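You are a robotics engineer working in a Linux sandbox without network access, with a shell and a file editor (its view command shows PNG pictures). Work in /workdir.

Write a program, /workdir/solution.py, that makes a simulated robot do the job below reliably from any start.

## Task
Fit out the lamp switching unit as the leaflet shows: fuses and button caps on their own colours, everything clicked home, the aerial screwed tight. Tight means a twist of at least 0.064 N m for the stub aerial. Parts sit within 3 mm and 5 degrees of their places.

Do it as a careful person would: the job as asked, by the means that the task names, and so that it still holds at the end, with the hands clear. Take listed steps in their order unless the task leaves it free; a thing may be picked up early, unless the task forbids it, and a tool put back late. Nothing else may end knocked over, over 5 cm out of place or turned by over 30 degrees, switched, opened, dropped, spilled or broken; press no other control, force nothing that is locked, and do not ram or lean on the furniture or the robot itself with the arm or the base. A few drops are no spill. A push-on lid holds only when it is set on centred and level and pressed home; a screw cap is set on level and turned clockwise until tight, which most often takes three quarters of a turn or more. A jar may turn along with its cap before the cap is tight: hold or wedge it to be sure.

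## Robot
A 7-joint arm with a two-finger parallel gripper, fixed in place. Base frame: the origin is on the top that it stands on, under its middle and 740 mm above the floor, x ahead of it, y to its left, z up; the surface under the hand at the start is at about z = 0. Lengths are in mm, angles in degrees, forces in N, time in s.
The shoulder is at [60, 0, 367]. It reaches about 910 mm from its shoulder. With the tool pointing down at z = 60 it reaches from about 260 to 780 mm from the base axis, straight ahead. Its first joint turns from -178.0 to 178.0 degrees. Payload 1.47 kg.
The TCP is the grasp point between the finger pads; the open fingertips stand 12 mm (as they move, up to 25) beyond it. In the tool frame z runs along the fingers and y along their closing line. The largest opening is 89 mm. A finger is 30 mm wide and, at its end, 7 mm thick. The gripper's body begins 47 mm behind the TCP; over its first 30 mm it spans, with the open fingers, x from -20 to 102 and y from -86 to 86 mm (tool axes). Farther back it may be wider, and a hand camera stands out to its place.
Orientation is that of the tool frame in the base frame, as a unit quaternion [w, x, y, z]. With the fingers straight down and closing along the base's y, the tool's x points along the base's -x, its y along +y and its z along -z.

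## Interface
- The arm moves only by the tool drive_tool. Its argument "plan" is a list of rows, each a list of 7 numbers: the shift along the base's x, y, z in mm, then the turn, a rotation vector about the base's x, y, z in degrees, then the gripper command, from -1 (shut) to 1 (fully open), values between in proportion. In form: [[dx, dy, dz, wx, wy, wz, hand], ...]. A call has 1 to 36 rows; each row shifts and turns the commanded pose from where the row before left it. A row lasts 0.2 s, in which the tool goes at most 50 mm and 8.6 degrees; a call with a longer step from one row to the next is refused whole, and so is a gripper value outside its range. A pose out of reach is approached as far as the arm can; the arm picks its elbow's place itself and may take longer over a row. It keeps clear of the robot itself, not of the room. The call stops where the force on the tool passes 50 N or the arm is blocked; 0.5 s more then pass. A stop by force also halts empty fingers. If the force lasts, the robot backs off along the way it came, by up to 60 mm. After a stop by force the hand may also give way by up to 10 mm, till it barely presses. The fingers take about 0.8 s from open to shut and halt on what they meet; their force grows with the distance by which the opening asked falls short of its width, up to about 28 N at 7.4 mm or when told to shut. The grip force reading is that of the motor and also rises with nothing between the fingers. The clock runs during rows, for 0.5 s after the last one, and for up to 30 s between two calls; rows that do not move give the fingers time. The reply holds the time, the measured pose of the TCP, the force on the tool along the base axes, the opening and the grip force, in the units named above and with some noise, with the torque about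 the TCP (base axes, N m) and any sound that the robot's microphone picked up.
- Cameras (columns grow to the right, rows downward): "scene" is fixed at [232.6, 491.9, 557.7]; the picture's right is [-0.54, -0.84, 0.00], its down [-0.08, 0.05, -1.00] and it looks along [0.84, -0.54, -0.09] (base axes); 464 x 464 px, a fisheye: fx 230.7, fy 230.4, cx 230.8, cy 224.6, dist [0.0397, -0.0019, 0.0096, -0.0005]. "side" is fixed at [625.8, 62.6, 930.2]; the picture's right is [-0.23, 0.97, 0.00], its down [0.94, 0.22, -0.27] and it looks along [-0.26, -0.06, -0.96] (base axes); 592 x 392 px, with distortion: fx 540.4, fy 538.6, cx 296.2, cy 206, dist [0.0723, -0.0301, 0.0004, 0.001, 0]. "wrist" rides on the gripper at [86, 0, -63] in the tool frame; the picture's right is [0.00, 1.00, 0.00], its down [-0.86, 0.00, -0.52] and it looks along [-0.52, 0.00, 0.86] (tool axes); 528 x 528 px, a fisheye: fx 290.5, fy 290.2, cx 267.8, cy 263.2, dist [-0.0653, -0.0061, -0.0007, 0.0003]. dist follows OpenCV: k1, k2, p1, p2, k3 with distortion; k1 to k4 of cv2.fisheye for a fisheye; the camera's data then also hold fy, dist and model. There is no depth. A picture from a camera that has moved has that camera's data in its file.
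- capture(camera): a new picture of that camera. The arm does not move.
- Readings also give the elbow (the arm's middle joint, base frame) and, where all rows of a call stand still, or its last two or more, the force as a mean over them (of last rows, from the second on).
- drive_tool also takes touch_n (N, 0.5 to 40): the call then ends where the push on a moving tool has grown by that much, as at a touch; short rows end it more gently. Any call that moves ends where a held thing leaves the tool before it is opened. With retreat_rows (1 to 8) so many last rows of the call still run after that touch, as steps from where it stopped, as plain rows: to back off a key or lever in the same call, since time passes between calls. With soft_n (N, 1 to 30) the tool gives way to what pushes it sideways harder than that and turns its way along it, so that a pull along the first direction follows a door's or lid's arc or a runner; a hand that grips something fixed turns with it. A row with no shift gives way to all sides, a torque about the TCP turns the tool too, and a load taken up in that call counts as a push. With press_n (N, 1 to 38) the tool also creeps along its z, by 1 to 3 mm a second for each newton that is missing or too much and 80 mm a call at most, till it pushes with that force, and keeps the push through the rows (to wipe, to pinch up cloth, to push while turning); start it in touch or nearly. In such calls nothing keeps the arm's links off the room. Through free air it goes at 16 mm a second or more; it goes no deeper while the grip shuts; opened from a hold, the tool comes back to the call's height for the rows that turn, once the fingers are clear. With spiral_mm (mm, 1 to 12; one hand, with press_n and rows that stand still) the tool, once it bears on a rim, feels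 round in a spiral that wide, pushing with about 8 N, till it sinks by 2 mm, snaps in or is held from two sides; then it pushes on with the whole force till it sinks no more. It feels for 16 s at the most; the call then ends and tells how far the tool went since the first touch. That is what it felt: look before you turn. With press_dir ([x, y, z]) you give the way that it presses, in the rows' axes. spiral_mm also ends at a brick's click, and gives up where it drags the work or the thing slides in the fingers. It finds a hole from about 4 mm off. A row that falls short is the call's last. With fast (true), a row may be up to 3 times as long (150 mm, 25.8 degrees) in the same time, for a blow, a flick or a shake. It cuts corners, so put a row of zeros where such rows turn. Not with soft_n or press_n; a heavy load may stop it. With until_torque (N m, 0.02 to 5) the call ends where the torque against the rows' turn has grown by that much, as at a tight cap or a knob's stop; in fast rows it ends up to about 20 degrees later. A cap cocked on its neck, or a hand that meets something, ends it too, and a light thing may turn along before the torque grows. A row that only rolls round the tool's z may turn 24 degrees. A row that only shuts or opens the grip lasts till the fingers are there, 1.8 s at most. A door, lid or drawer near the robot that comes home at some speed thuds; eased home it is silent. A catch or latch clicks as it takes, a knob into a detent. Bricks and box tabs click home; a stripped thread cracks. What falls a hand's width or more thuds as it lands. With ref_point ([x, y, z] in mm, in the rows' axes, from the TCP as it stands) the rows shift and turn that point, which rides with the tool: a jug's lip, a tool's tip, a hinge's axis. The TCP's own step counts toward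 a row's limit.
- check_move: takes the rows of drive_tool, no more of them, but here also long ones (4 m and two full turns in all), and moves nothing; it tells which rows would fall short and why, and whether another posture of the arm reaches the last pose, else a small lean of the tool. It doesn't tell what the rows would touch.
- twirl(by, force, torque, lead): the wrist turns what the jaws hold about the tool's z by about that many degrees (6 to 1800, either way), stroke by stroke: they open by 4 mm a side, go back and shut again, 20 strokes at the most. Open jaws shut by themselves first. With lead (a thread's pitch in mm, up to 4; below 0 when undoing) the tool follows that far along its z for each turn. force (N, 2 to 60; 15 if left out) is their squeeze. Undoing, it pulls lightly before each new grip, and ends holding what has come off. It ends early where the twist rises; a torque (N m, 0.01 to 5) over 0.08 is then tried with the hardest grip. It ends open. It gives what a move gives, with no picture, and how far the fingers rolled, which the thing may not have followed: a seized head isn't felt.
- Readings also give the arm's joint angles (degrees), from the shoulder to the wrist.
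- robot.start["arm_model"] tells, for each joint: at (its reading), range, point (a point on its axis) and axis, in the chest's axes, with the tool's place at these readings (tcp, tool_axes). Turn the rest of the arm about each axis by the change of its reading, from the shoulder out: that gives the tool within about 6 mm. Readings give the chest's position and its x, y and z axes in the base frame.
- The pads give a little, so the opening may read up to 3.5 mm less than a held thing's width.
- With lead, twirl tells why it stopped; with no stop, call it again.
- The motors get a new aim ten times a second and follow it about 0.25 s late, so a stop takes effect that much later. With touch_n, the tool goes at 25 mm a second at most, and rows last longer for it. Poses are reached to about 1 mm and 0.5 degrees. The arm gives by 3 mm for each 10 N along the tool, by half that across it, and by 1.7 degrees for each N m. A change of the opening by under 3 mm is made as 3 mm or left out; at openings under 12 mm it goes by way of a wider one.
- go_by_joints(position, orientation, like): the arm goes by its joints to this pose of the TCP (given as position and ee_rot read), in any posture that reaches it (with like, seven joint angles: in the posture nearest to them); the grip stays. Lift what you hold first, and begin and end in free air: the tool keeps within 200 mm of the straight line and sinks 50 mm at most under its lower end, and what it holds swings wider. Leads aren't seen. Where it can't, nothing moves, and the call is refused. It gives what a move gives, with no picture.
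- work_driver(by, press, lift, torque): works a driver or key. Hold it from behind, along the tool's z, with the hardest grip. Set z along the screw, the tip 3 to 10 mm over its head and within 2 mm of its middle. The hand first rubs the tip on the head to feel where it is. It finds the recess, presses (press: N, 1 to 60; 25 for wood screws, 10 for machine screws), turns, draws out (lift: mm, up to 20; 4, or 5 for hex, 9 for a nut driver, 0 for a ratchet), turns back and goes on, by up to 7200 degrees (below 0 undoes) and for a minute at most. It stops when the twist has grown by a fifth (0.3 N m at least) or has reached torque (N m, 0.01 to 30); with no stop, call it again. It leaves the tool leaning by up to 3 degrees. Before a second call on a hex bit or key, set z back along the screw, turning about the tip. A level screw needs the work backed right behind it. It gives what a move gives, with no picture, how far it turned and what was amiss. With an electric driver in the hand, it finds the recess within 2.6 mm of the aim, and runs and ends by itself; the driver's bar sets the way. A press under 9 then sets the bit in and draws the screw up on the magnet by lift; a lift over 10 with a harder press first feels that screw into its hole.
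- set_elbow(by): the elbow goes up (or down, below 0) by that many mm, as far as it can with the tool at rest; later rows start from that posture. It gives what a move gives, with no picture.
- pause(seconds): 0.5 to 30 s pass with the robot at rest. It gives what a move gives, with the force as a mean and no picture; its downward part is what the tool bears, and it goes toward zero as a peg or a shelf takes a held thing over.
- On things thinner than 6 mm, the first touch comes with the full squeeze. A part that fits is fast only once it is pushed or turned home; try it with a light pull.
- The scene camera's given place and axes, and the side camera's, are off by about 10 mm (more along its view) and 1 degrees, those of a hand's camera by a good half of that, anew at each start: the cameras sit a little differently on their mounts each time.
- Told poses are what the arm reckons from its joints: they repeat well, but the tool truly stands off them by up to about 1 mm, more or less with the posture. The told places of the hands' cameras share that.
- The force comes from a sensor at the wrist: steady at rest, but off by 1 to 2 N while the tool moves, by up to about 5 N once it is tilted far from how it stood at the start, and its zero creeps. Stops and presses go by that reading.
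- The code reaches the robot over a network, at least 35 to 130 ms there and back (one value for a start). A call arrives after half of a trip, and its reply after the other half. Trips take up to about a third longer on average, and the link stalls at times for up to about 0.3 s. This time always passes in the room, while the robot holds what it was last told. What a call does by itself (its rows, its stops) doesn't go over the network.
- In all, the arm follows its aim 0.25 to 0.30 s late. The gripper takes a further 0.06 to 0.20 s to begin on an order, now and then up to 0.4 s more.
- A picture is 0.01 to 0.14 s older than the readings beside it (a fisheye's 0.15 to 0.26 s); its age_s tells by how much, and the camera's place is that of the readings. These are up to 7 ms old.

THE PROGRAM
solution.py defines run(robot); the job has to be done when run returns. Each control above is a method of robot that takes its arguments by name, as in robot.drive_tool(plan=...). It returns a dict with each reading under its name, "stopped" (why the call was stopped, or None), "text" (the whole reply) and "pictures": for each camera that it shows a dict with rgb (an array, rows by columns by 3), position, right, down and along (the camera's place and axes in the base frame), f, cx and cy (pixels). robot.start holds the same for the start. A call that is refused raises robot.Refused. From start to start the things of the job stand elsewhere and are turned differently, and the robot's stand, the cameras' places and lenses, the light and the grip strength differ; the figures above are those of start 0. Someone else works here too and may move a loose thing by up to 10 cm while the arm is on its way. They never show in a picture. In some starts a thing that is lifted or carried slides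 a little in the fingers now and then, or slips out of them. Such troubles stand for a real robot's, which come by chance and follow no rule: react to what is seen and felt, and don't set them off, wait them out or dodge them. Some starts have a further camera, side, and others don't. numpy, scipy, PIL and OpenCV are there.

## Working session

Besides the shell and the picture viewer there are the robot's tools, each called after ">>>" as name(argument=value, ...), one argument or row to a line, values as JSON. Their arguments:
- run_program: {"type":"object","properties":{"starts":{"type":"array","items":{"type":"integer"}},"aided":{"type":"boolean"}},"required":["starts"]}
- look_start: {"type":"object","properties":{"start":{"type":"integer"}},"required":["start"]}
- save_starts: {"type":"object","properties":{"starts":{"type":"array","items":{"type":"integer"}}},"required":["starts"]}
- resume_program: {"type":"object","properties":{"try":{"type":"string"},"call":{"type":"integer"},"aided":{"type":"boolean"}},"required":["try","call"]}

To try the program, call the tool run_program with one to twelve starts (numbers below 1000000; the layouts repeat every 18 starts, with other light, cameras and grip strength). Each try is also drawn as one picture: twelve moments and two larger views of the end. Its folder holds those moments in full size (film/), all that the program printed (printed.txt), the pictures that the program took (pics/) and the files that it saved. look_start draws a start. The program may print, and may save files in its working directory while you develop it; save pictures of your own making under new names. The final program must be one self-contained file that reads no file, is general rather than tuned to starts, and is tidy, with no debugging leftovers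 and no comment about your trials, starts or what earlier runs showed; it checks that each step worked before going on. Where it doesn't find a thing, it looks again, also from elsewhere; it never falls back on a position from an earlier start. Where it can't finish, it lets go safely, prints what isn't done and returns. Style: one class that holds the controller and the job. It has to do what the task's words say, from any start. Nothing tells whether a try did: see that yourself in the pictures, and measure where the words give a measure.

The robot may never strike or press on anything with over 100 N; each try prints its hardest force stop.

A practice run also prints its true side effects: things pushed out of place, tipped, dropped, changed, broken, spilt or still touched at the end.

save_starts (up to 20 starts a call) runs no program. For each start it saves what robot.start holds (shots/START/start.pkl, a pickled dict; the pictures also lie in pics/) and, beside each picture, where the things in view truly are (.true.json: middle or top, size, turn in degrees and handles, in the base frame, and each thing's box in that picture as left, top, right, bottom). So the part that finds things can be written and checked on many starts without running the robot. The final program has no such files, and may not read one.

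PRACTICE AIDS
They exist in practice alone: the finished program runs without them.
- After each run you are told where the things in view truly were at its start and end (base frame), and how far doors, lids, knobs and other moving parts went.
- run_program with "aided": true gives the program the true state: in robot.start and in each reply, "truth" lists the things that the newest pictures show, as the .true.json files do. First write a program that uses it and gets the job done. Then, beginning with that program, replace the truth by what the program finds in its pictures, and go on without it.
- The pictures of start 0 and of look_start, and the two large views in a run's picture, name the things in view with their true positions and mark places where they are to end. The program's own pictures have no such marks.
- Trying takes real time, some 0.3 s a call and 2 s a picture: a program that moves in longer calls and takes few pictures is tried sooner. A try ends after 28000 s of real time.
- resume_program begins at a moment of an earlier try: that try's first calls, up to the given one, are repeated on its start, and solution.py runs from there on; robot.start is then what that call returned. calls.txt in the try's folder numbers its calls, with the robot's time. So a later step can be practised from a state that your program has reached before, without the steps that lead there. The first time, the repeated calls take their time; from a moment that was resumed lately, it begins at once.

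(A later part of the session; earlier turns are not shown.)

```bash
cd /workdir; cat src/a_geom.py src/b_models.py
```

```text
"""Fit out the lamp switching unit: fuses, button caps, relays, radio board, aerial.

All lengths are in mm, angles in degrees and poses are 4 x 4 matrices. Things are modelled as
sets of convex solids, which serve both to find them in the wrist camera's pictures and to keep
the arm clear of them.
"""
import itertools
from contextlib import suppress
from functools import lru_cache
from types import SimpleNamespace as Record

import cv2
import numpy as np
from scipy.spatial.transform import Rotation

X, Y, Z = np.eye(3)

# Per material: its usual colour; the ends of the stretch of chroma (red less green, blue less
# the two) that it covers from washed out to full; the scatter across it; its range of log light.
LOOKS = dict(
    table=((80, 107, 141), (-0.066, 0.12), (-0.088, 0.158), 0.014, (-1.4, 0.5)),
    green=((35, 90, 55), (-0.07, 0), (-0.38, -0.025), 0.025, (-1.8, 0.4)),
    black=((24, 24, 28), (0, 0), (-0.025, 0.085), 0.028, (-4, -0.75)),
    socket=((24, 24, 28), (0, 0), (-0.025, 0.085), 0.35, (-4, -0.7)),
    finger=((28, 29, 33), (0, 0), (-0.025, 0.085), 0.028, (-4, -0.75)),
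    blue=((35, 75, 185), (-0.075, 0.23), (-0.15, 0.52), 0.028, (-1.8, 0.6)),
    white=((205, 205, 210), (0, 0), (-0.022, 0.055), 0.018, (-0.15, 1.5)),
    orange=((200, 95, 40), (0.12, -0.115), (0.39, -0.39), 0.028, (-1.6, 0.6)),
    purple=((115, 55, 165), (0.045, 0.095), (0.2, 0.34), 0.025, (-1.8, 0.7)),
    red=((180, 35, 42), (0.11, -0.045), (0.68, -0.31), 0.025, (-1.8, 0.7)),
    yellow=((205, 180, 45), (0.02, -0.12), (0.078, -0.46), 0.02, (-1.2, 0.9)),
    brass=((160, 125, 45), (0.03, -0.1), (0.135, -0.43), 0.028, (-1.8, 0.7)),
    grey=((150, 150, 156), (0, 0), (-0.025, 0.055), 0.018, (-0.9, 1.5)),
    metal=((140, 140, 146), (0, 0), (-0.02, 0.05), 0.025, (-0.5, 1.5)),
    rack=((85, 85, 92), (0, 0), (-0.025, 0.06), 0.018, (-2.5, 0.6)))
MATERIALS = list(LOOKS) + ['other']
PALETTE = np.array([look[0] for look in LOOKS.values()] + [(0, 0, 0)], float)
TABLE, FINGER, OTHER = map(MATERIALS.index, ('table', 'finger', 'other'))


# ---------------------------------------------------------------- poses

def spin(axis, degrees=1.0):
    return Rotation.from_rotvec(np.multiply(axis, degrees), degrees=True).as_matrix()


def turn_between(start, end):
    """Rotation vector, in the outer axes, that takes one pose's orientation to another's."""
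    return Rotation.from_matrix(end[:3, :3] @ start[:3, :3].T).as_rotvec(degrees=True)


def pose(axes=np.eye(3), place=(0, 0, 0)):
    result = np.eye(4)
    result[:3, :3], result[:3, 3] = axes, place
    return result


def shifted(frame, shift):
    return pose(frame[:3, :3], frame[:3, 3] + shift)


def inverse(frame):
    return pose(frame[:3, :3].T, -frame[:3, :3].T @ frame[:3, 3])


def carry(frame, points):
    return np.asarray(points, float) @ np.swapaxes(frame[..., :3, :3], -1, -2) + (
        frame[:3, 3] if frame.ndim == 2 else frame[..., None, :3, 3])


def twist(six):
    return pose(spin(six[3:]), six[:3])


def length(vectors):
    return np.linalg.norm(vectors, axis=-1)


def unit_length(vectors):
    return vectors / (length(vectors)[..., None] + 1e-12)


def bearing(vector):
    return np.degrees(np.arctan2(vector[1], vector[0]))


def toward(heading):
    return spin(Z, heading) @ X


def facing(heading, tilt):
    """Tool axes with the camera's side toward heading, raised by tilt from pointing down."""
    return spin(Z, heading) @ spin(Y, -tilt) @ np.diag([1.0, -1.0, -1.0])


# ---------------------------------------------------------------- convex solids

def prism(material, outline, low, high, at=(0, 0), taper=1.0):
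    outline = np.asarray(outline, float)
    rings = [np.c_[outline * scale + at, np.full(len(outline), z)]
             for scale, z in ((1.0, low), (taper, high))]
    return material, np.vstack(rings)


def block(material, width, depth, low, high, at=(0, 0)):
    outline = np.array([[1, -1], [1, 1], [-1, 1], [-1, -1]]) * [width / 2, depth / 2]
    return prism(material, outline, low, high, at)


def span(material, xs, ys, zs):
    return block(material, np.ptp(xs), np.ptp(ys), min(zs), max(zs), (np.mean(xs), np.mean(ys)))


def drum(material, diameter, low, high, at=(0, 0), taper=1.0, sides=24):
    angles = np.arange(sides) * 2 * np.pi / sides
    return prism(material, np.c_[np.cos(angles), np.sin(angles)] * diameter / 2, low, high, at,
                 taper)


def moved(solid, frame):
    return solid[0], carry(frame, solid[1])


def shape(solids, step=2.0):
    """Face planes, edges and evenly spread surface samples of a set of convex solids."""
    normals, centres, firsts, edges, samples = [], [], [], [], []
    for index, (_, corners) in enumerate(solids):
        n, first = len(corners) // 2, len(normals)
        firsts.append(first)
        faces = [corners[:n][::-1], corners[n:]]
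        for i in range(n):
            j = (i + 1) % n
            faces.append(corners[[i, j, n + j, n + i]])
            edges += [(corners[i], corners[j], first, first + 2 + i, index),
                      (corners[n + i], corners[n + j], first + 1, first + 2 + i, index),
                      (corners[j], corners[n + j], first + 2 + i, first + 2 + j, index)]
        for face in faces:
            middle = face.mean(0)
            here, there = face - middle, np.roll(face, -1, 0) - middle
            areas = length(np.cross(here, there)) / 2
            normals.append(unit_length(np.cross(here, there).sum(0)))
            centres.append(middle)
            count = max(1, round(areas.sum() / step ** 2))
            order = np.arange(count) + 0.5
            sector = order / count * len(face)
            k, part = sector.astype(int), (sector % 1)[:, None]
            reach = np.sqrt((order * 0.618034 + 0.19) % 1)[:, None] * (count > 1)
            points = middle + reach * (here[k] * (1 - part) + there[k] * part)
            samples += [(p, normals[-1], areas.sum() / count, index) for p in points]
    form = Record(solids=solids, materials=np.array([MATERIALS.index(s[0]) for s in solids]),
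                  normals=np.array(normals), centres=np.array(centres), firsts=firsts,
                  levels=np.sum(np.multiply(normals, centres), 1),
                  faces=[slice(a, b) for a, b in zip(firsts, firsts[1:] + [None])],
                  corners=np.vstack([s[1] for s in solids]),
                  edges=[np.array(column) for column in zip(*edges)])
    samples = [np.array(column) for column in zip(*samples)]
    bare = distance(form, samples[0] + 0.02 * samples[1]) > 0
    form.points, form.outward, form.areas, form.owner = (column[bare] for column in samples)
    return form


def distance(form, points):
    """Distance of points from a shape; below zero inside, and a little short off its edges."""
    heights = points @ form.normals.T - form.levels
    return np.maximum.reduceat(heights, form.firsts, axis=-1).min(-1)


def outline_points(solids, step):
    """Points along all edges of the solids, and a coarser scatter over their faces."""
    form = shape(solids, 1.5 * step)
    along = [np.linspace(a, b, int(length(b - a) / step) + 2) for a, b in zip(*form.edges[:2])]
    return np.unique(np.round(np.vstack(along + [form.points]), 1), axis=0)


def cast(scene, origin, rays):
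    """Range and material of the first solid that each ray meets among the scene's things."""
    ranges = np.full(len(rays), np.inf)
    materials = np.full(len(rays), TABLE)
    for thing in scene:
        form, eye = thing.form, carry(inverse(thing.frame), origin)
        local = rays @ thing.frame[:3, :3]
        gaps = form.levels - form.normals @ eye
        for (material, corners), faces in zip(form.solids, form.faces):
            sights = unit_length(corners - eye)
            ahead = unit_length(sights.sum(0))
            cone = (sights @ ahead).min()
            near = np.flatnonzero(local @ ahead >= (cone if cone > 0 else -1))
            slopes = form.normals[faces] @ local[near].T
            crossings = gaps[faces, None] / np.where(slopes == 0, 1e-12, slopes)
            enter = np.where(slopes < 0, crossings, 0).max(0)
            leave = np.where(slopes >= 0, crossings, ranges[near]).min(0)
            hit = (enter > 0) & (enter < np.minimum(leave, ranges[near]))
            ranges[near[hit]], materials[near[hit]] = enter[hit], MATERIALS.index(material)
    return ranges, materials


# ---------------------------------------------------------------- what things look like

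FUSE_COLOURS = ('purple', 'red', 'yellow')
CAP_COLOURS = ('blue', 'white', 'orange')
COLUMNS = (-82.0, -24.0, 34.0)
FUSE_ROW, CAP_ROW, RELAY_ROW = -9.0, -45.0, 32.0
RADIO_AT, JACK_AT = (88.0, -25.0), (88.0, 45.0)
BOARD = 8.0

# Per kind of part: the height of its underside when home and as it first meets its socket; how
# much of it the fingers leave free, and what may be added to that; their height over the bench
# and their lean where it is picked up lying; how far short of home it may be let go, and at what
# cost; the push that it is given while held.
FITS = dict(
    fuse=Record(home=7.6, mouth=17.5, free=16.0, spare=(0,), lift=0.7, lean=31,
                shorts=((0, 0), (2.8, 6), (4.2, 10)), push=18),
    cap=Record(home=14.5, mouth=20.4, free=4.0, spare=(0, 1.5, 4), lift=2.0, lean=33,
               shorts=((0, 0), (1.5, 3)), push=15),
    relay=Record(home=8.1, mouth=16.0, free=22.5, spare=(0, 1.5, 4), lift=2.5, lean=37,
                 shorts=((0, 0), (3.5, 3)), push=20),
    radio=Record(home=8.3, mouth=14.0, free=3.5, spare=(0, 1.5), lift=2.0, lean=33,
                 shorts=((0, 0), (1.6, 3)), push=22),
    aerial=Record(home=14.4, mouth=21.5, free=15.5, spare=(0, 1.5, 4), lift=2.5, lean=37,
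                  shorts=((3.1, 0),), push=7))
ROUND, TOPPLING, BLADED = ('cap', 'aerial'), ('fuse', 'aerial'), ('fuse', 'relay')


@lru_cache(maxsize=None)
def part_shape(kind, colour):
    """A part upright as it is fitted, the origin in the middle of its underside."""
    if kind == 'fuse':
        solids = [block(colour, 19, 5.1, 6.8, 19.5)]
        solids += [block('metal', 5.1, 0.8, 0, 6.8, (side * 4.7, 0)) for side in (-1, 1)]
    elif kind == 'cap':
        solids = [drum(colour, 20, 0, 13, taper=0.89, sides=32)]
    elif kind == 'relay':
        solids = [block('black', 28, 21, 0, 8.5), block('blue', 28, 21, 8.5, 35)]
    elif kind == 'radio':
        solids = [block('black', 19.5, 31.5, 0, 7), block('red', 24, 40, 7, 8.6),
                  block('metal', 15.4, 16, 8.6, 12, (0, 6.5)),
                  block('black', 7.3, 7.3, 8.6, 9.6, (0, -10.4))]
    elif kind == 'rack':
        solids = [block('rack', 150, 26, 0, 3)]
        solids += [block('rack', 24.7, 10.7, 3, 13, (x, 0)) for x in (-46, 0, 46)]
    else:
        solids = [drum('brass', 14, 0, 9), drum('black', 12.8, 9, 25, taper=0.96),
                  drum('black', 12.3, 25, 52, taper=0.65), drum('black', 8, 52, 54, taper=0.7)]
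    return shape(solids, dict(relay=3, radio=2.5, rack=4).get(kind, 1.8))


@lru_cache(maxsize=None)
def unit_shape(pads=('other',) * 3, discs=('other',) * 3, fitted=()):
    """The unit, its x axis toward the radio's end, with any printed colours and fitted parts."""
    solids = [block('green', 234, 150, 0, BOARD)]
    for side in (-1, 1):
        solids += [block('grey', 243, 2.5, 0, 13.2, (0, side * 78.25)),
                   block('grey', 2.5, 159, 0, 13.2, (side * 120.25, 0)),
                   block('other', 238, 2, 0, BOARD, (0, side * 76)),
                   block('other', 2, 154, 0, BOARD, (side * 118, 0)),
                   block('other', 18, 27, 0, 3, (side * 131, 0))]
    for x, pad, disc in zip(COLUMNS, pads, discs):
        solids += [block(pad, 36, 16.1, BOARD, BOARD + 0.4, (x, FUSE_ROW)),
                   drum(disc, 29.8, BOARD, BOARD + 0.4, (x, CAP_ROW), sides=32),
                   block('socket', 24.7, 10.4, BOARD, 17.5, (x, FUSE_ROW)),
                   block('socket', 33.3, 26.1, BOARD, 15.2, (x, RELAY_ROW)),
                   block('socket', 13.2, 13.2, BOARD, 14.3, (x, CAP_ROW)),
                   drum('other', 7, 14.3, 20, (x, CAP_ROW), sides=8),
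                   block('other', 22, 10, BOARD, 20, (x, 65.5)),
                   block('other', 50, 9, BOARD, BOARD + 0.1, (x, -67.5))]
    solids += [block('socket', 24.8, 36.5, BOARD, 13.3, RADIO_AT),
               drum('other', 10, BOARD, 11, JACK_AT, sides=6),
               drum('brass', 6.2, 11, 19.5, JACK_AT, sides=12)]
    for kind, colour, place in fitted:
        solids += [moved(solid, pose(place=place)) for solid in part_shape(kind, colour).solids]
    return shape(solids, 6.0)


def seats_of(pads, discs):
    """The unit's seats in the leaflet's order; rise is how far a part in one stands above home."""
    rows = (('fuse', pads, FUSE_ROW), ('cap', discs, CAP_ROW), ('relay', ['blue'] * 3, RELAY_ROW))
    seats = [(kind, colour, (x, y)) for kind, colours, y in rows
             for colour, x in zip(colours, COLUMNS)]
    seats += [('radio', 'red', RADIO_AT), ('aerial', 'brass', JACK_AT)]
    return [Record(kind=kind, colour=colour, form=part_shape(kind, colour), rise=None, fast=False,
                   place=at + (FITS[kind].home,), doubted=[], moves=0)
            for kind, colour, at in seats]


def fingertip(gap):
    """How far the fingertips stand beyond the TCP at an opening."""
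    return np.sqrt(55 ** 2 - (gap / 2 - 9) ** 2) - 30.04


def finger_solids(gap):
    solids = []
    for side in (-1, 1):
        for material, half, corner, ys, (front, back) in (
                ('finger', 15, 2, (0, 2), (1.2, 32)), ('finger', 16, 2.3, (2, 7), (0.2, 32)),
                ('finger', 8, 0.1, (7, 13.8), (11, 40)), ('other', 15, 0.1, (0, 22), (32, 60)),
                ('other', 11, 0.1, (0, 43), (48, 85))):
            tip, root = fingertip(gap) - front, fingertip(gap) - back
            profile = [(half, root), (half, tip - corner), (half - corner, tip),
                       (corner - half, tip), (-half, tip - corner), (-half, root)]
            solids.append(moved(prism(material, profile, *sorted(side * (gap / 2 + np.array(ys)))),
                                pose(spin(X, 90))))
    return solids


BODY_SOLIDS = [span('other', (-32, 33), (-56, 56), (-150, -45)),
               span('other', (-61, -32), (-28, 28), (-125, -81)),
               span('other', (33, 80), (-18, 18), (-150, -85)),
               moved(block('other', 24, 32, -33, 0),
                     pose(spin(Y, -31.2), (86, 0, -70)))]
STAND = shape([span('other', (-135, 138), (-130, 220), (58, 100)),
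               span('other', (-135, 110), (-110, 200), (0, 58)),
               drum('other', 220, 100, 150, sides=12),
               drum('other', 150, 100, 430, (60, 0), sides=12)], 100)
LEAFLET, LEAFLET_FACE = (
    shape([moved(prism(material, profile, -half, half), pose(np.array([Y, Z, X]).T))], 30)
    for material, profile, half in (('other', [(-100, 0), (102, 0), (54, 273)], 215),
                                    ('white', [(-94, 2), (-93, 2), (56, 266)], 210)))


@lru_cache(maxsize=None)
def hand_points(gap):
    """Surface points of the fingers and of the rest of the hand, in the tool's frame."""
    solids = finger_solids(gap)
    return (outline_points([s for s in solids if s[0] == 'finger'], 4),
            outline_points([s for s in solids if s[0] == 'other'] + BODY_SOLIDS, 14))


@lru_cache(maxsize=None)
def hand_shape(gap):
    return shape(finger_solids(gap) + BODY_SOLIDS[:1], 40)
```

```bash
cd /workdir; cat src/c_edges.py src/d_find.py
```

```text
# ---------------------------------------------------------------- the fisheye on the wrist

def camera_pose(picture):
    axes = np.array([picture['right'], picture['down'], picture['along']], float).T
    return pose(Rotation.from_matrix(axes).as_matrix(), picture['position'])


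def make_view(picture, tool, gap, mount):
    """A picture with its lens, the pose of the hand and the corrected pose of the camera."""
    angles = np.linspace(0, 1.3, 600)
    told = camera_pose(picture)
    return Record(raw=np.asarray(picture['rgb'], np.float32), told=told, camera=told @ mount,
                  focal=np.array([picture['f'], picture['fy']]), angles=angles,
                  centre=np.array([picture['cx'], picture['cy']]),
                  lens=np.append(np.asarray(picture['dist'])[::-1], 1),
                  hand=Record(form=hand_shape(round(gap, 1)), frame=tool), load=[])


def bent(view, angles):
    return angles * np.polyval(view.lens, angles * angles)


def project(view, points):
    local = (points - view.camera[:3, 3]) @ view.camera[:3, :3]
    radius = np.hypot(local[..., 0], local[..., 1]) + 1e-9
    angles = np.minimum(np.arctan2(radius, local[..., 2]), view.angles[-1])
    return local[..., :2] * (bent(view, angles) / radius)[..., None] * view.focal + view.centre


def rays_through(view, pixels):
    flat = (pixels - view.centre) / view.focal
    angles = np.interp(length(flat), bent(view, view.angles), view.angles)[..., None]
    local = np.concatenate([unit_length(flat) * np.sin(angles), np.cos(angles)], -1)
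    return local @ view.camera[:3, :3].T


def on_plane(view, pixels, height):
    rays, eye = rays_through(view, pixels), view.camera[:3, 3]
    return eye + rays * (height - eye[2]) / np.minimum(rays[..., 2:], -1e-3)


def in_frame(view, pixels, border=0):
    size = np.array(view.rgb.shape[1::-1])
    return (((pixels >= border) & (pixels <= size - 1 - border)).all(-1)
            & (length(pixels - view.centre) < 0.52 * size[0] - border))


# ---------------------------------------------------------------- fitting outlines

def outline(view, thing, scene):
    """Points on a thing's visible edges, their normals in the picture and their contrast."""
    form, frame, eye = thing.form, thing.frame, view.camera[:3, 3]
    starts, ends, left, right, owner = form.edges
    front = form.normals @ carry(inverse(frame), eye) > form.levels
    shade = 0.5 + 0.5 * (form.normals @ frame[2, :3]).clip(0)
    crease = front[left] & front[right] & (abs(shade[left] - shade[right]) > 0.3)
    chosen = np.flatnonzero(((front[left] != front[right]) | crease)
                            & (form.materials[owner] != OTHER))
    starts, ends = carry(frame, starts), carry(frame, ends)
    spans = length(project(view, starts[chosen]) - project(view, ends[chosen]))
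    counts = np.clip(np.round(spans / 2.5), 1, 30).astype(int)
    edge, spans = np.repeat(chosen, counts), np.repeat(spans, counts)
    share = np.concatenate([(np.arange(n) + 0.5) / n for n in counts])
    runs, crease, own = (ends - starts)[edge], crease[edge], form.materials[owner[edge]]
    inner, outer = np.where(front[left], [left, right], [right, left])[:, edge]
    points = starts[edge] + share[:, None] * runs
    sights, ranges, pixels = unit_length(points - eye), length(points - eye), project(view, points)

    outward = unit_length(np.cross(sights, runs))
    widths = [((points - carry(frame, form.centres[face])) * outward).sum(1) / ranges * view.focal[0]
              for face in (inner, outer)]
    outward *= np.sign(widths[0])[:, None]
    probes = np.vstack([sights + outward * step / view.focal[0] for step in (-2, -0.3, 0.3, 2.2)])
    met, seen = (column.reshape(4, -1) for column in cast(scene, eye, probes))
    contrast = (PALETTE[seen[2]] * np.where(crease, shade[outer], 0.8)[:, None]
                - PALETTE[own] * shade[inner, None]) @ (np.eye(3) - 0.2)
    good = ((seen[0] == own) & (seen[1] == own) & (seen[2] == seen[3]) & (seen[2] != OTHER)
            & (met[1:3].min(0) > ranges - 4) & (length(contrast) > 18)
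            & ((seen[2] == own) == crease) & (~crease | (np.abs(widths).min(0) > 1.5))
            & ((spans < 12) | (abs(share - 0.5) < 0.5 - 2 / spans.clip(1)))
            & (spans > 0.5) & in_frame(view, pixels, 6))
    normals = unit_length(project(view, points + 1e-3 * runs) - pixels)[:, ::-1] * [1, -1]
    normals *= np.sign((normals * (project(view, points + outward / 10) - pixels)).sum(1))[:, None]
    return Record(points=points[good], pixels=pixels[good], normals=normals[good],
                  contrast=unit_length(contrast[good]), owner=owner[edge][good])


def edge_offsets(view, line, reach):
    """How far, in pixels, the picture's edges lie outside an outline, and how plain they are."""
    steps = np.arange(-reach - 4, reach + 4.01, 0.25)
    places = line.pixels[:, None] + steps[:, None] * line.normals[:, None]
    along = line.normals[:, None, ::-1] * [1, -1]
    profile = np.mean([cv2.remap(view.rgb, (places + side * along).astype(np.float32), None,
                                 cv2.INTER_LINEAR) for side in (-1, 0, 1)], 0) / 255
    rise = ((profile[:, 8:] - profile[:, :-8]) @ (np.eye(3) - 0.2) * line.contrast[:, None]).sum(2)
    liking = np.exp(-0.5 * (steps[4:-4] / (1.2 * reach)) ** 2) * (abs(steps[4:-4]) <= reach)
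    best, rows = (rise * liking).argmax(1) + 4, np.arange(len(rise))
    light = profile[rows[:, None], best[:, None] + np.arange(-9, 10)] ** 2.2
    inner, outer = light[:, :2].mean(1), light[:, -2:].mean(1)
    mixed = ((light.mean(1) - inner) * (outer - inner)).sum(1) / (length(outer - inner) ** 2 + 1e-9)
    fine = (0.5 - mixed) * 19 / 4
    return steps[best] + fine.clip(-2, 2), np.clip(rise[rows, best - 4] / 0.08, 0, 1) * (abs(fine) < 1.3)


def edge_terms(view, thing, scene, reach):
    """An outline with its offsets and their change, per mm, as its points move in the room."""
    line = outline(view, thing, scene)
    line.offsets, line.weights = (edge_offsets(view, line, reach) if len(line.points)
                                  else np.zeros((2, 0)))
    line.slopes = np.stack([((project(view, line.points + 0.01 * axis) - line.pixels)
                             * line.normals).sum(1) / 0.01 for axis in np.eye(3)], 1)
    return line


def levers(line, frame):
    """Change of the offsets with a shift and turn of the outline along a frame's own axes."""
    turns = np.radians(np.cross(line.points - frame[:3, 3], line.slopes))
    return np.hstack([line.slopes @ frame[:3, :3], turns @ frame[:3, :3]])


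def joined(lines):
    return (np.concatenate([line.offsets for line in lines]),
            np.concatenate([line.weights for line in lines]))


def robust_step(slopes, offsets, weights, drift, spread, reach):
    """The step that best meets the offsets, stray ones aside, and the spread of the unknowns."""
    step = np.zeros(len(spread))
    for _ in range(8):
        misses = (offsets - slopes @ step) / max(0.3, reach / 5)
        trust = weights / (1 + misses ** 2) / (0.6 * max(1, reach / 3)) ** 2
        normal = slopes.T @ (slopes * trust[:, None]) + np.diag(1 / np.square(spread))
        step = np.linalg.solve(normal, slopes.T @ (trust * offsets) - drift / np.square(spread))
    return step


def refine(views, thing, others, spread, reaches, axes=np.eye(3)):
    """Fit a thing's frame to its outlines; gives the share of them that the pictures bear out.

    spread limits the three shifts and three turns along the given axes, about the thing's middle.
    """
    drift, support = np.zeros(6), 0.0
    for reach in reaches:
        lines = [edge_terms(view, thing, [thing, view.hand] + view.load + others, reach)
                 for view in views]
        offsets, weights = joined(lines)
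        if len(offsets) < 8:
            return 0.0
        pivot = pose(axes, middle_of(thing))
        slopes = np.vstack([levers(line, pivot) for line in lines])
        step = robust_step(slopes, offsets, weights, drift, spread, reach)
        thing.frame, drift = pivot @ twist(step) @ inverse(pivot) @ thing.frame, drift + step
        support = np.mean(weights * (abs(offsets - slopes @ step) < 1))
    return support


def middle_of(thing):
    corners = thing.form.corners
    return carry(thing.frame, (corners.min(0) + corners.max(0)) / 2)


def calibrate(views, unit, mount, reaches):
    """Fit the camera's mount together with the unit, allowing for the arm's small errors."""
    spread = np.concatenate([[6, 6, 6, 0.7, 0.7, 0.7], [20, 20, 0.5, 0.1, 0.1, 10]]
                            + [[0.4, 0.4, 0.4, 0.06, 0.06, 0.06]] * len(views))
    drift = np.zeros(len(spread))
    for reach in reaches:
        lines = [edge_terms(view, unit, [unit, view.hand], reach) for view in views]
        slopes = []
        for index, (view, line) in enumerate(zip(views, lines)):
            rows = np.zeros((len(line.points), len(views) + 2, 6))
            rows[:, 0], rows[:, 1] = -levers(line, view.camera), levers(line, unit.frame)
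            rows[:, index + 2] = levers(line, view.hand.frame)
            slopes.append(rows.reshape(-1, len(spread)))
        step = robust_step(np.vstack(slopes), *joined(lines), drift, spread, reach)
        mount, unit.frame = mount @ twist(step[:6]), unit.frame @ twist(step[6:12])
        drift[:12] += step[:12]
        for view in views:
            view.camera = view.told @ mount
    return mount


# ---------------------------------------------------------------- finding things by colour

AKIN = dict.fromkeys(('yellow', 'brass', 'orange'), ('yellow', 'brass', 'orange'))
RESTS = dict(fuse=[spin(X, 90), spin(Y, 90), spin(X, 180)],
             cap=[np.eye(3), spin(X, 90), spin(X, 180)],
             relay=[spin(X, 90), np.eye(3), spin(Y, 90), spin(X, 180)],
             radio=[np.eye(3), spin(X, 180), spin(Y, 75), spin(Y, -75)],
             aerial=[spin(X, 94), np.eye(3)], rack=[np.eye(3)])


def chroma_of(rgb):
    total = rgb.sum(-1) + 15
    return ((rgb[..., 0] - rgb[..., 1]) / total,
            (rgb[..., 2] - (rgb[..., 0] + rgb[..., 1]) / 2) / total, total)


def colour_balance(pictures):
    """Gains that give the bench top, the commonest bluish colour in view, its usual hue."""
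    rgb = np.vstack([cv2.blur(np.asarray(p, np.float32), (3, 3))[::3, ::3].reshape(-1, 3)
                     for p in pictures])
    chroma, usual = np.stack(chroma_of(rgb)[:2], 1), chroma_of(PALETTE[TABLE])[:2]
    cells, index, counts = np.unique(np.round(chroma / 0.015), axis=0, return_inverse=True,
                                     return_counts=True)
    peak = np.argmax(counts * np.exp(-0.5 * (length(cells * 0.015 - usual) / 0.05) ** 2))
    near = length(chroma - chroma[index.ravel() == peak].mean(0)) < 0.025
    gains = PALETTE[TABLE] / np.median(rgb[near], 0)
    return (gains / gains.mean()).astype(np.float32)


def read_colours(view, balance):
    """Balance a view and work out how well each pixel suits each material."""
    view.rgb = view.raw * balance
    red, blue, total = chroma_of(cv2.GaussianBlur(view.rgb, (0, 0), 0.7))
    misses = []
    for _, (a, b), (c, d), scatter, _ in LOOKS.values():
        share = (((red - a) * (c - a) + (blue - b) * (d - b)) / ((c - a) ** 2 + (d - b) ** 2)).clip(0, 1)
        misses.append(((red - a - share * (c - a)) ** 2 + (blue - b - share * (d - b)) ** 2)
                      / scatter ** 2)
    bench = total[misses[TABLE] < 2]
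    level = float(np.median(bench)) if len(bench) > 3000 else 343.0
    view.rgb *= 343 / level
    light = np.log(total / level)
    view.suits = np.array([np.exp(-0.5 * (miss + ((light - light.clip(*look[4])) / 0.2) ** 2))
                           for miss, look in zip(misses, LOOKS.values())], np.float16)
    height, width = total.shape
    view.grid = np.dstack(np.meshgrid(np.arange(width), np.arange(height))).astype(float)
    view.floor = np.asarray(view.suits[TABLE], np.float32)


def forget(view, hiding):
    """Start explaining a view afresh, knowing only what hides the bench."""
    view.rays = rays_through(view, view.grid[::2, ::2].reshape(-1, 2) + 0.5)
    view.open = in_frame(view, view.grid, 2)
    view.open[int(view.centre[1] + 0.53 * view.focal[1]):] = False
    view.ground = view.floor.copy()
    explain(view, [view.hand, Record(form=STAND, frame=np.eye(4))] + hiding)


def explain(view, things):
    """Take the pixels that known things account for out of the search for new ones."""
    seen = cast(things, view.camera[:3, 3], view.rays)[1].reshape(view.grid[::2, ::2, 0].shape)
    for material in set(np.unique(seen)) - {TABLE}:
        covered = cv2.resize(cv2.dilate((seen == material).astype(np.uint8), np.ones((3, 3))),
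                             view.open.shape[::-1], interpolation=cv2.INTER_NEAREST) > 0
        if material in (FINGER, OTHER):
            view.open &= ~covered
        else:
            view.ground[covered] = np.maximum(view.ground[covered], view.suits[material][covered])


def pixels_of(view, points):
    """Row and column of the pixels that show the points, and whether the view is open there."""
    pixels = project(view, points)
    columns, rows = np.moveaxis(np.round(pixels).astype(int), -1, 0)
    where = rows.clip(0, view.open.shape[0] - 1), columns.clip(0, view.open.shape[1] - 1)
    return where, view.open[where] & in_frame(view, pixels)


def likeness(views, form, frames, thinning=1):
    """For each frame: the pixels' net vote for the shape lying so, their count, the share seen."""
    keep = np.flatnonzero(form.materials[form.owner] != OTHER)[::thinning]
    points, materials = carry(frames, form.points[keep]), form.materials[form.owner[keep]]
    outward = form.outward[keep] @ frames[:, :3, :3].swapaxes(1, 2)
    votes, count, whole = np.zeros((3, len(frames)))
    for view in views:
        sights = view.camera[:3, 3] - points
        sizes = ((outward * sights).sum(-1).clip(0) / length(sights) ** 3
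                 * form.areas[keep] * thinning * view.focal.prod())
        where, shown = pixels_of(view, points)
        odds = view.suits[(materials,) + where] - np.maximum(view.ground[where], 0.25)
        votes += (sizes * shown * odds).sum(1)
        count += (sizes * shown).sum(1)
        whole += sizes.sum(1)
    return votes, count + 1e-6, count / (whole + 1e-6)


def agreement(views, thing):
    votes, count, _ = likeness(views, thing.form, thing.frame[None], 2)
    return votes[0] / count[0]


def climb(score, frame, pivot, spread, rounds=4, axes=np.eye(3)):
    """Improve a frame by trying ever smaller shifts and turns along the given axes."""
    random = np.random.default_rng(0)
    for scale in 0.55 ** np.arange(rounds):
        steps = random.normal(size=(50, 6)) * spread * scale
        steps[0] = 0
        about = pose(axes, carry(frame, pivot))
        moves = np.tile(np.eye(4), (len(steps), 1, 1))
        moves[:, :3, :3], moves[:, :3, 3] = spin(steps[:, 3:]), steps[:, :3]
        frames = about @ moves @ inverse(about) @ frame
        scores = score(frames)
        frame = frames[scores.argmax()]
    return scores.max(), frame


def blobs(view, colour, least, most):
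    """Pixels at the middles of unexplained patches of a colour, within a range of sizes in mm2."""
    mask = (view.suits[MATERIALS.index(colour)] - view.ground > 0.35) & view.open
    _, _, stats, middles = cv2.connectedComponentsWithStats(mask.astype(np.uint8))
    places, eye = on_plane(view, middles[1:], 5), view.camera[:3, 3]
    areas = stats[1:, 4] * length(places - eye) ** 2 / view.focal.prod()
    return middles[1:][(areas > least) & (areas < most) & (stats[1:, 4] > 7)
                       & (length(places - eye) < 800) & (length(places) < 1000)]


def surround(views, place, radius):
    """The share of a ring round a place that is bench top or otherwise accounted for."""
    ring = place + radius * spin(Z * np.arange(0, 360, 10)[:, None])[:, :, 0]
    looks = [(view,) + pixels_of(view, ring) for view in views]
    return (sum(((view.ground[where] > 0.25) & shown).sum() for view, where, shown in looks)
            / max(8 * len(views), sum(shown.sum() for _, _, shown in looks)))


def views_of(views, place, most=3):
    showing = [view for view in views if pixels_of(view, place)[1]]
    return sorted(showing, key=lambda view: length(view.camera[:3, 3] - place))[:most]


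def resting(form, axes, support=0.0):
    """The frame of a shape that lies turned so on a level support, its origin over zero."""
    return pose(axes, Z * (support - (form.corners @ axes[2]).min()))


def lay(views, pixel, kind, colour, supports):
    """The best way for a part to lie so that its colour shows at a pixel of the first view."""
    form = part_shape(kind, colour)
    own = form.materials[form.owner] == MATERIALS.index(colour)
    heart = np.average(form.points[own], 0, form.areas[own])
    yaws = pose_stack(spin(Z * np.arange(0, 360, 15)[:, None]))
    found = []
    for (rank, axes), support in itertools.product(enumerate(RESTS[kind]), supports):
        frames = yaws @ resting(form, axes, support)
        hearts = carry(frames, heart[None])[:, 0]
        frames[:, :3, 3] += on_plane(views[0], pixel, hearts[0, 2]) - hearts
        first = frames[likeness(views, form, frames, 2)[0].argmax()]
        votes, frame = climb(lambda tried: likeness(views, form, tried, 2)[0], first, heart,
                             [2.5, 2.5, 0, 0, 0, 7], 3)
        found.append((votes - 0.08 * abs(votes) * (rank > 0), frame))
    votes, frame = max(found, key=lambda entry: entry[0])
    return Record(kind=kind, colour=colour, form=form, frame=frame, votes=votes, views=views)


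def pose_stack(axes):
    frames = np.tile(np.eye(4), (len(axes), 1, 1))
    frames[:, :3, :3] = axes
    return frames


def find_parts(views, kinds, supports, wanted=lambda place: True):
    """Parts in unexplained patches; where readings compete for a patch, the best one gets it."""
    guesses = []
    for kind, colour in kinds:
        sizes, radius = ((500, 6000), 90) if kind == 'rack' else ((20, 1800), 42)
        seeds = [(view, pixel, on_plane(view, pixel, 7)) for view in views
                 for pixel in blobs(view, colour, *sizes)]
        done = []
        for view, pixel, place in sorted(seeds, key=lambda s: length(s[0].camera[:3, 3] - s[2])):
            if any(length(place - other) < 18 for other in done) or not wanted(place):
                continue
            showing = [view] + [other for other in views_of(views, place) if other is not view][:2]
            if surround(showing, place, radius) > 0.6:
                done.append(place)
                guesses.append(lay(showing, pixel, kind, colour, supports(place)))
    found = []
    for guess in sorted(guesses, key=lambda guess: -guess.votes):
        votes, count, _ = likeness(guess.views, guess.form, guess.frame[None])
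        guess.match = votes[0] / count[0]
        if guess.match > 0.15 and votes[0] > max(10, 0.5 * guess.votes):
            found.append(guess)
            for view in views:
                explain(view, [guess])
    return found


def find_unit(views, form):
    """The frame at which the unit best suits the large green patches, and how well."""
    yaws = pose_stack(spin(Z * np.arange(0, 360, 12)[:, None]))
    shifts = [(x, y, 0) for x in range(-60, 61, 20) for y in range(-60, 61, 20)]
    places = [on_plane(view, pixel, BOARD) for view in views
              for pixel in blobs(view, 'green', 4000, 50000)]
    best, done = (0.0, None), []
    for place in places:
        if any(length(place - other) < 50 for other in done):
            continue
        done.append(place)
        showing = views_of(views, place)
        frames = np.vstack([pose(place=place * [1, 1, 0] + shift) @ yaws for shift in shifts])
        for first in frames[np.argsort(-likeness(showing, form, frames, 13)[0])[:3]]:
            for axes in (np.eye(3), spin(Z, 180)):
                _, frame = climb(lambda tried: likeness(showing, form, tried, 3)[0],
                                 first @ pose(axes), 0 * Z, [8, 8, 0, 0, 0, 4])
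                votes, count, seen = likeness(showing, form, frame[None])
                match = votes[0] / count[0] * min(1, seen[0] / 0.5)
                best = max(best, (match, frame), key=lambda entry: entry[0])
    return best


def find_leaflet(views):
    """The frame at which the leaflet's white margin best shows against its surroundings."""
    foot, top = np.array([0, -94, 2.0]), np.array([0, 56, 266.0])
    slope = unit_length(top - foot)
    margin = [(foot + X * x, slope) for x in np.linspace(-195, 195, 14)]
    margin += [(foot + X * x + slope * up, -np.sign(x) * X)
               for x in (-210, 210) for up in np.linspace(10, 250, 9)]
    probes = np.array([[point + inward * step for point, inward in margin] for step in (6, -12)])
    paper = [cv2.blur(view.suits[MATERIALS.index('grey')].astype(np.float32), (3, 3))
             for view in views]

    def score(frames):
        total, parts = 0, np.repeat(np.eye(3), [14, 9, 9], 0)
        for view, white in zip(views, paper):
            (inner, shown), (outer, also) = (pixels_of(view, carry(frames, p)) for p in probes)
            facing_eye = ((view.camera[:3, 3] - frames[:, :3, 3] - frames[:, :3, :3] @ foot)
                          * (frames[:, :3, :3] @ np.cross(X, slope))).sum(1) > 20
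            votes = white[inner] * (0.3 + view.floor[outer]) - 2 * view.floor[inner] - 0.3
            total = total + (votes * shown * also * facing_eye[:, None]) @ parts
        return total.sum(1) + 2 * total.min(1)

    frames = []
    for view in views:
        bench = cv2.morphologyEx((view.floor > 0.3).astype(np.uint8), cv2.MORPH_OPEN, np.ones((5, 5)))
        for contour in cv2.findContours(bench, cv2.RETR_LIST, cv2.CHAIN_APPROX_NONE)[0]:
            if len(contour) > 150:
                rim = on_plane(view, contour[::5, 0].astype(float), 0)
                for place, run in zip(rim, np.roll(rim, 4, 0) - np.roll(rim, -4, 0)):
                    frames += [pose(spin(Z, bearing(side * run)), place) @ pose(place=-foot)
                               for side in (-1, 1) if 200 < length(place) < 1100]
    if not frames:
        return 0.0, None
    firsts = np.array(frames)[np.argsort(-score(np.array(frames)))[:6]]
    return max((climb(score, first, foot, [12, 12, 0, 0, 0, 3], 5) for first in firsts),
               key=lambda entry: entry[0])


def refit_leaflet(views, leaflet):
    face = Record(form=LEAFLET_FACE, frame=leaflet.frame)
    refine(views, face, [], [10, 10, 0.01, 0.01, 0.01, 3], (10, 6, 3))
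    leaflet.frame = face.frame


def showing(view, part, others):
    """The share of a part's unhidden surface that has its own colour in a view."""
    form, eye = part.form, view.camera[:3, 3]
    sights = carry(part.frame, form.points) - eye
    sizes = -(form.outward @ part.frame[:3, :3].T * unit_length(sights)).sum(1) * form.areas
    unhidden = cast([part, view.hand] + others, eye, unit_length(sights))[0] > length(sights) - 0.1
    sizes = sizes.clip(0) * unhidden
    suits = view.suits[(form.materials[form.owner],) + pixels_of(view, eye + sights)[0]]
    return sizes @ suits / (sizes.sum() + 1)


def standing_height(view, seat, home, unit):
    """How far above its home a part shows in its socket, or None if it isn't there."""
    fit, best = FITS[seat.kind], (0.15, None)
    for rise in np.arange(0, fit.mouth - fit.home + 1, 2):
        part = Record(form=seat.form, frame=shifted(home, rise * Z))
        support = refine([view], part, [unit], [0.15, 0.15, 2, 0.5, 0.5, 0.3], (3, 2, 2))
        score = support * showing(view, part, [unit])
        if score > best[0]:
            best = score, float((part.frame - home)[2, 3])
    return best[1]
```

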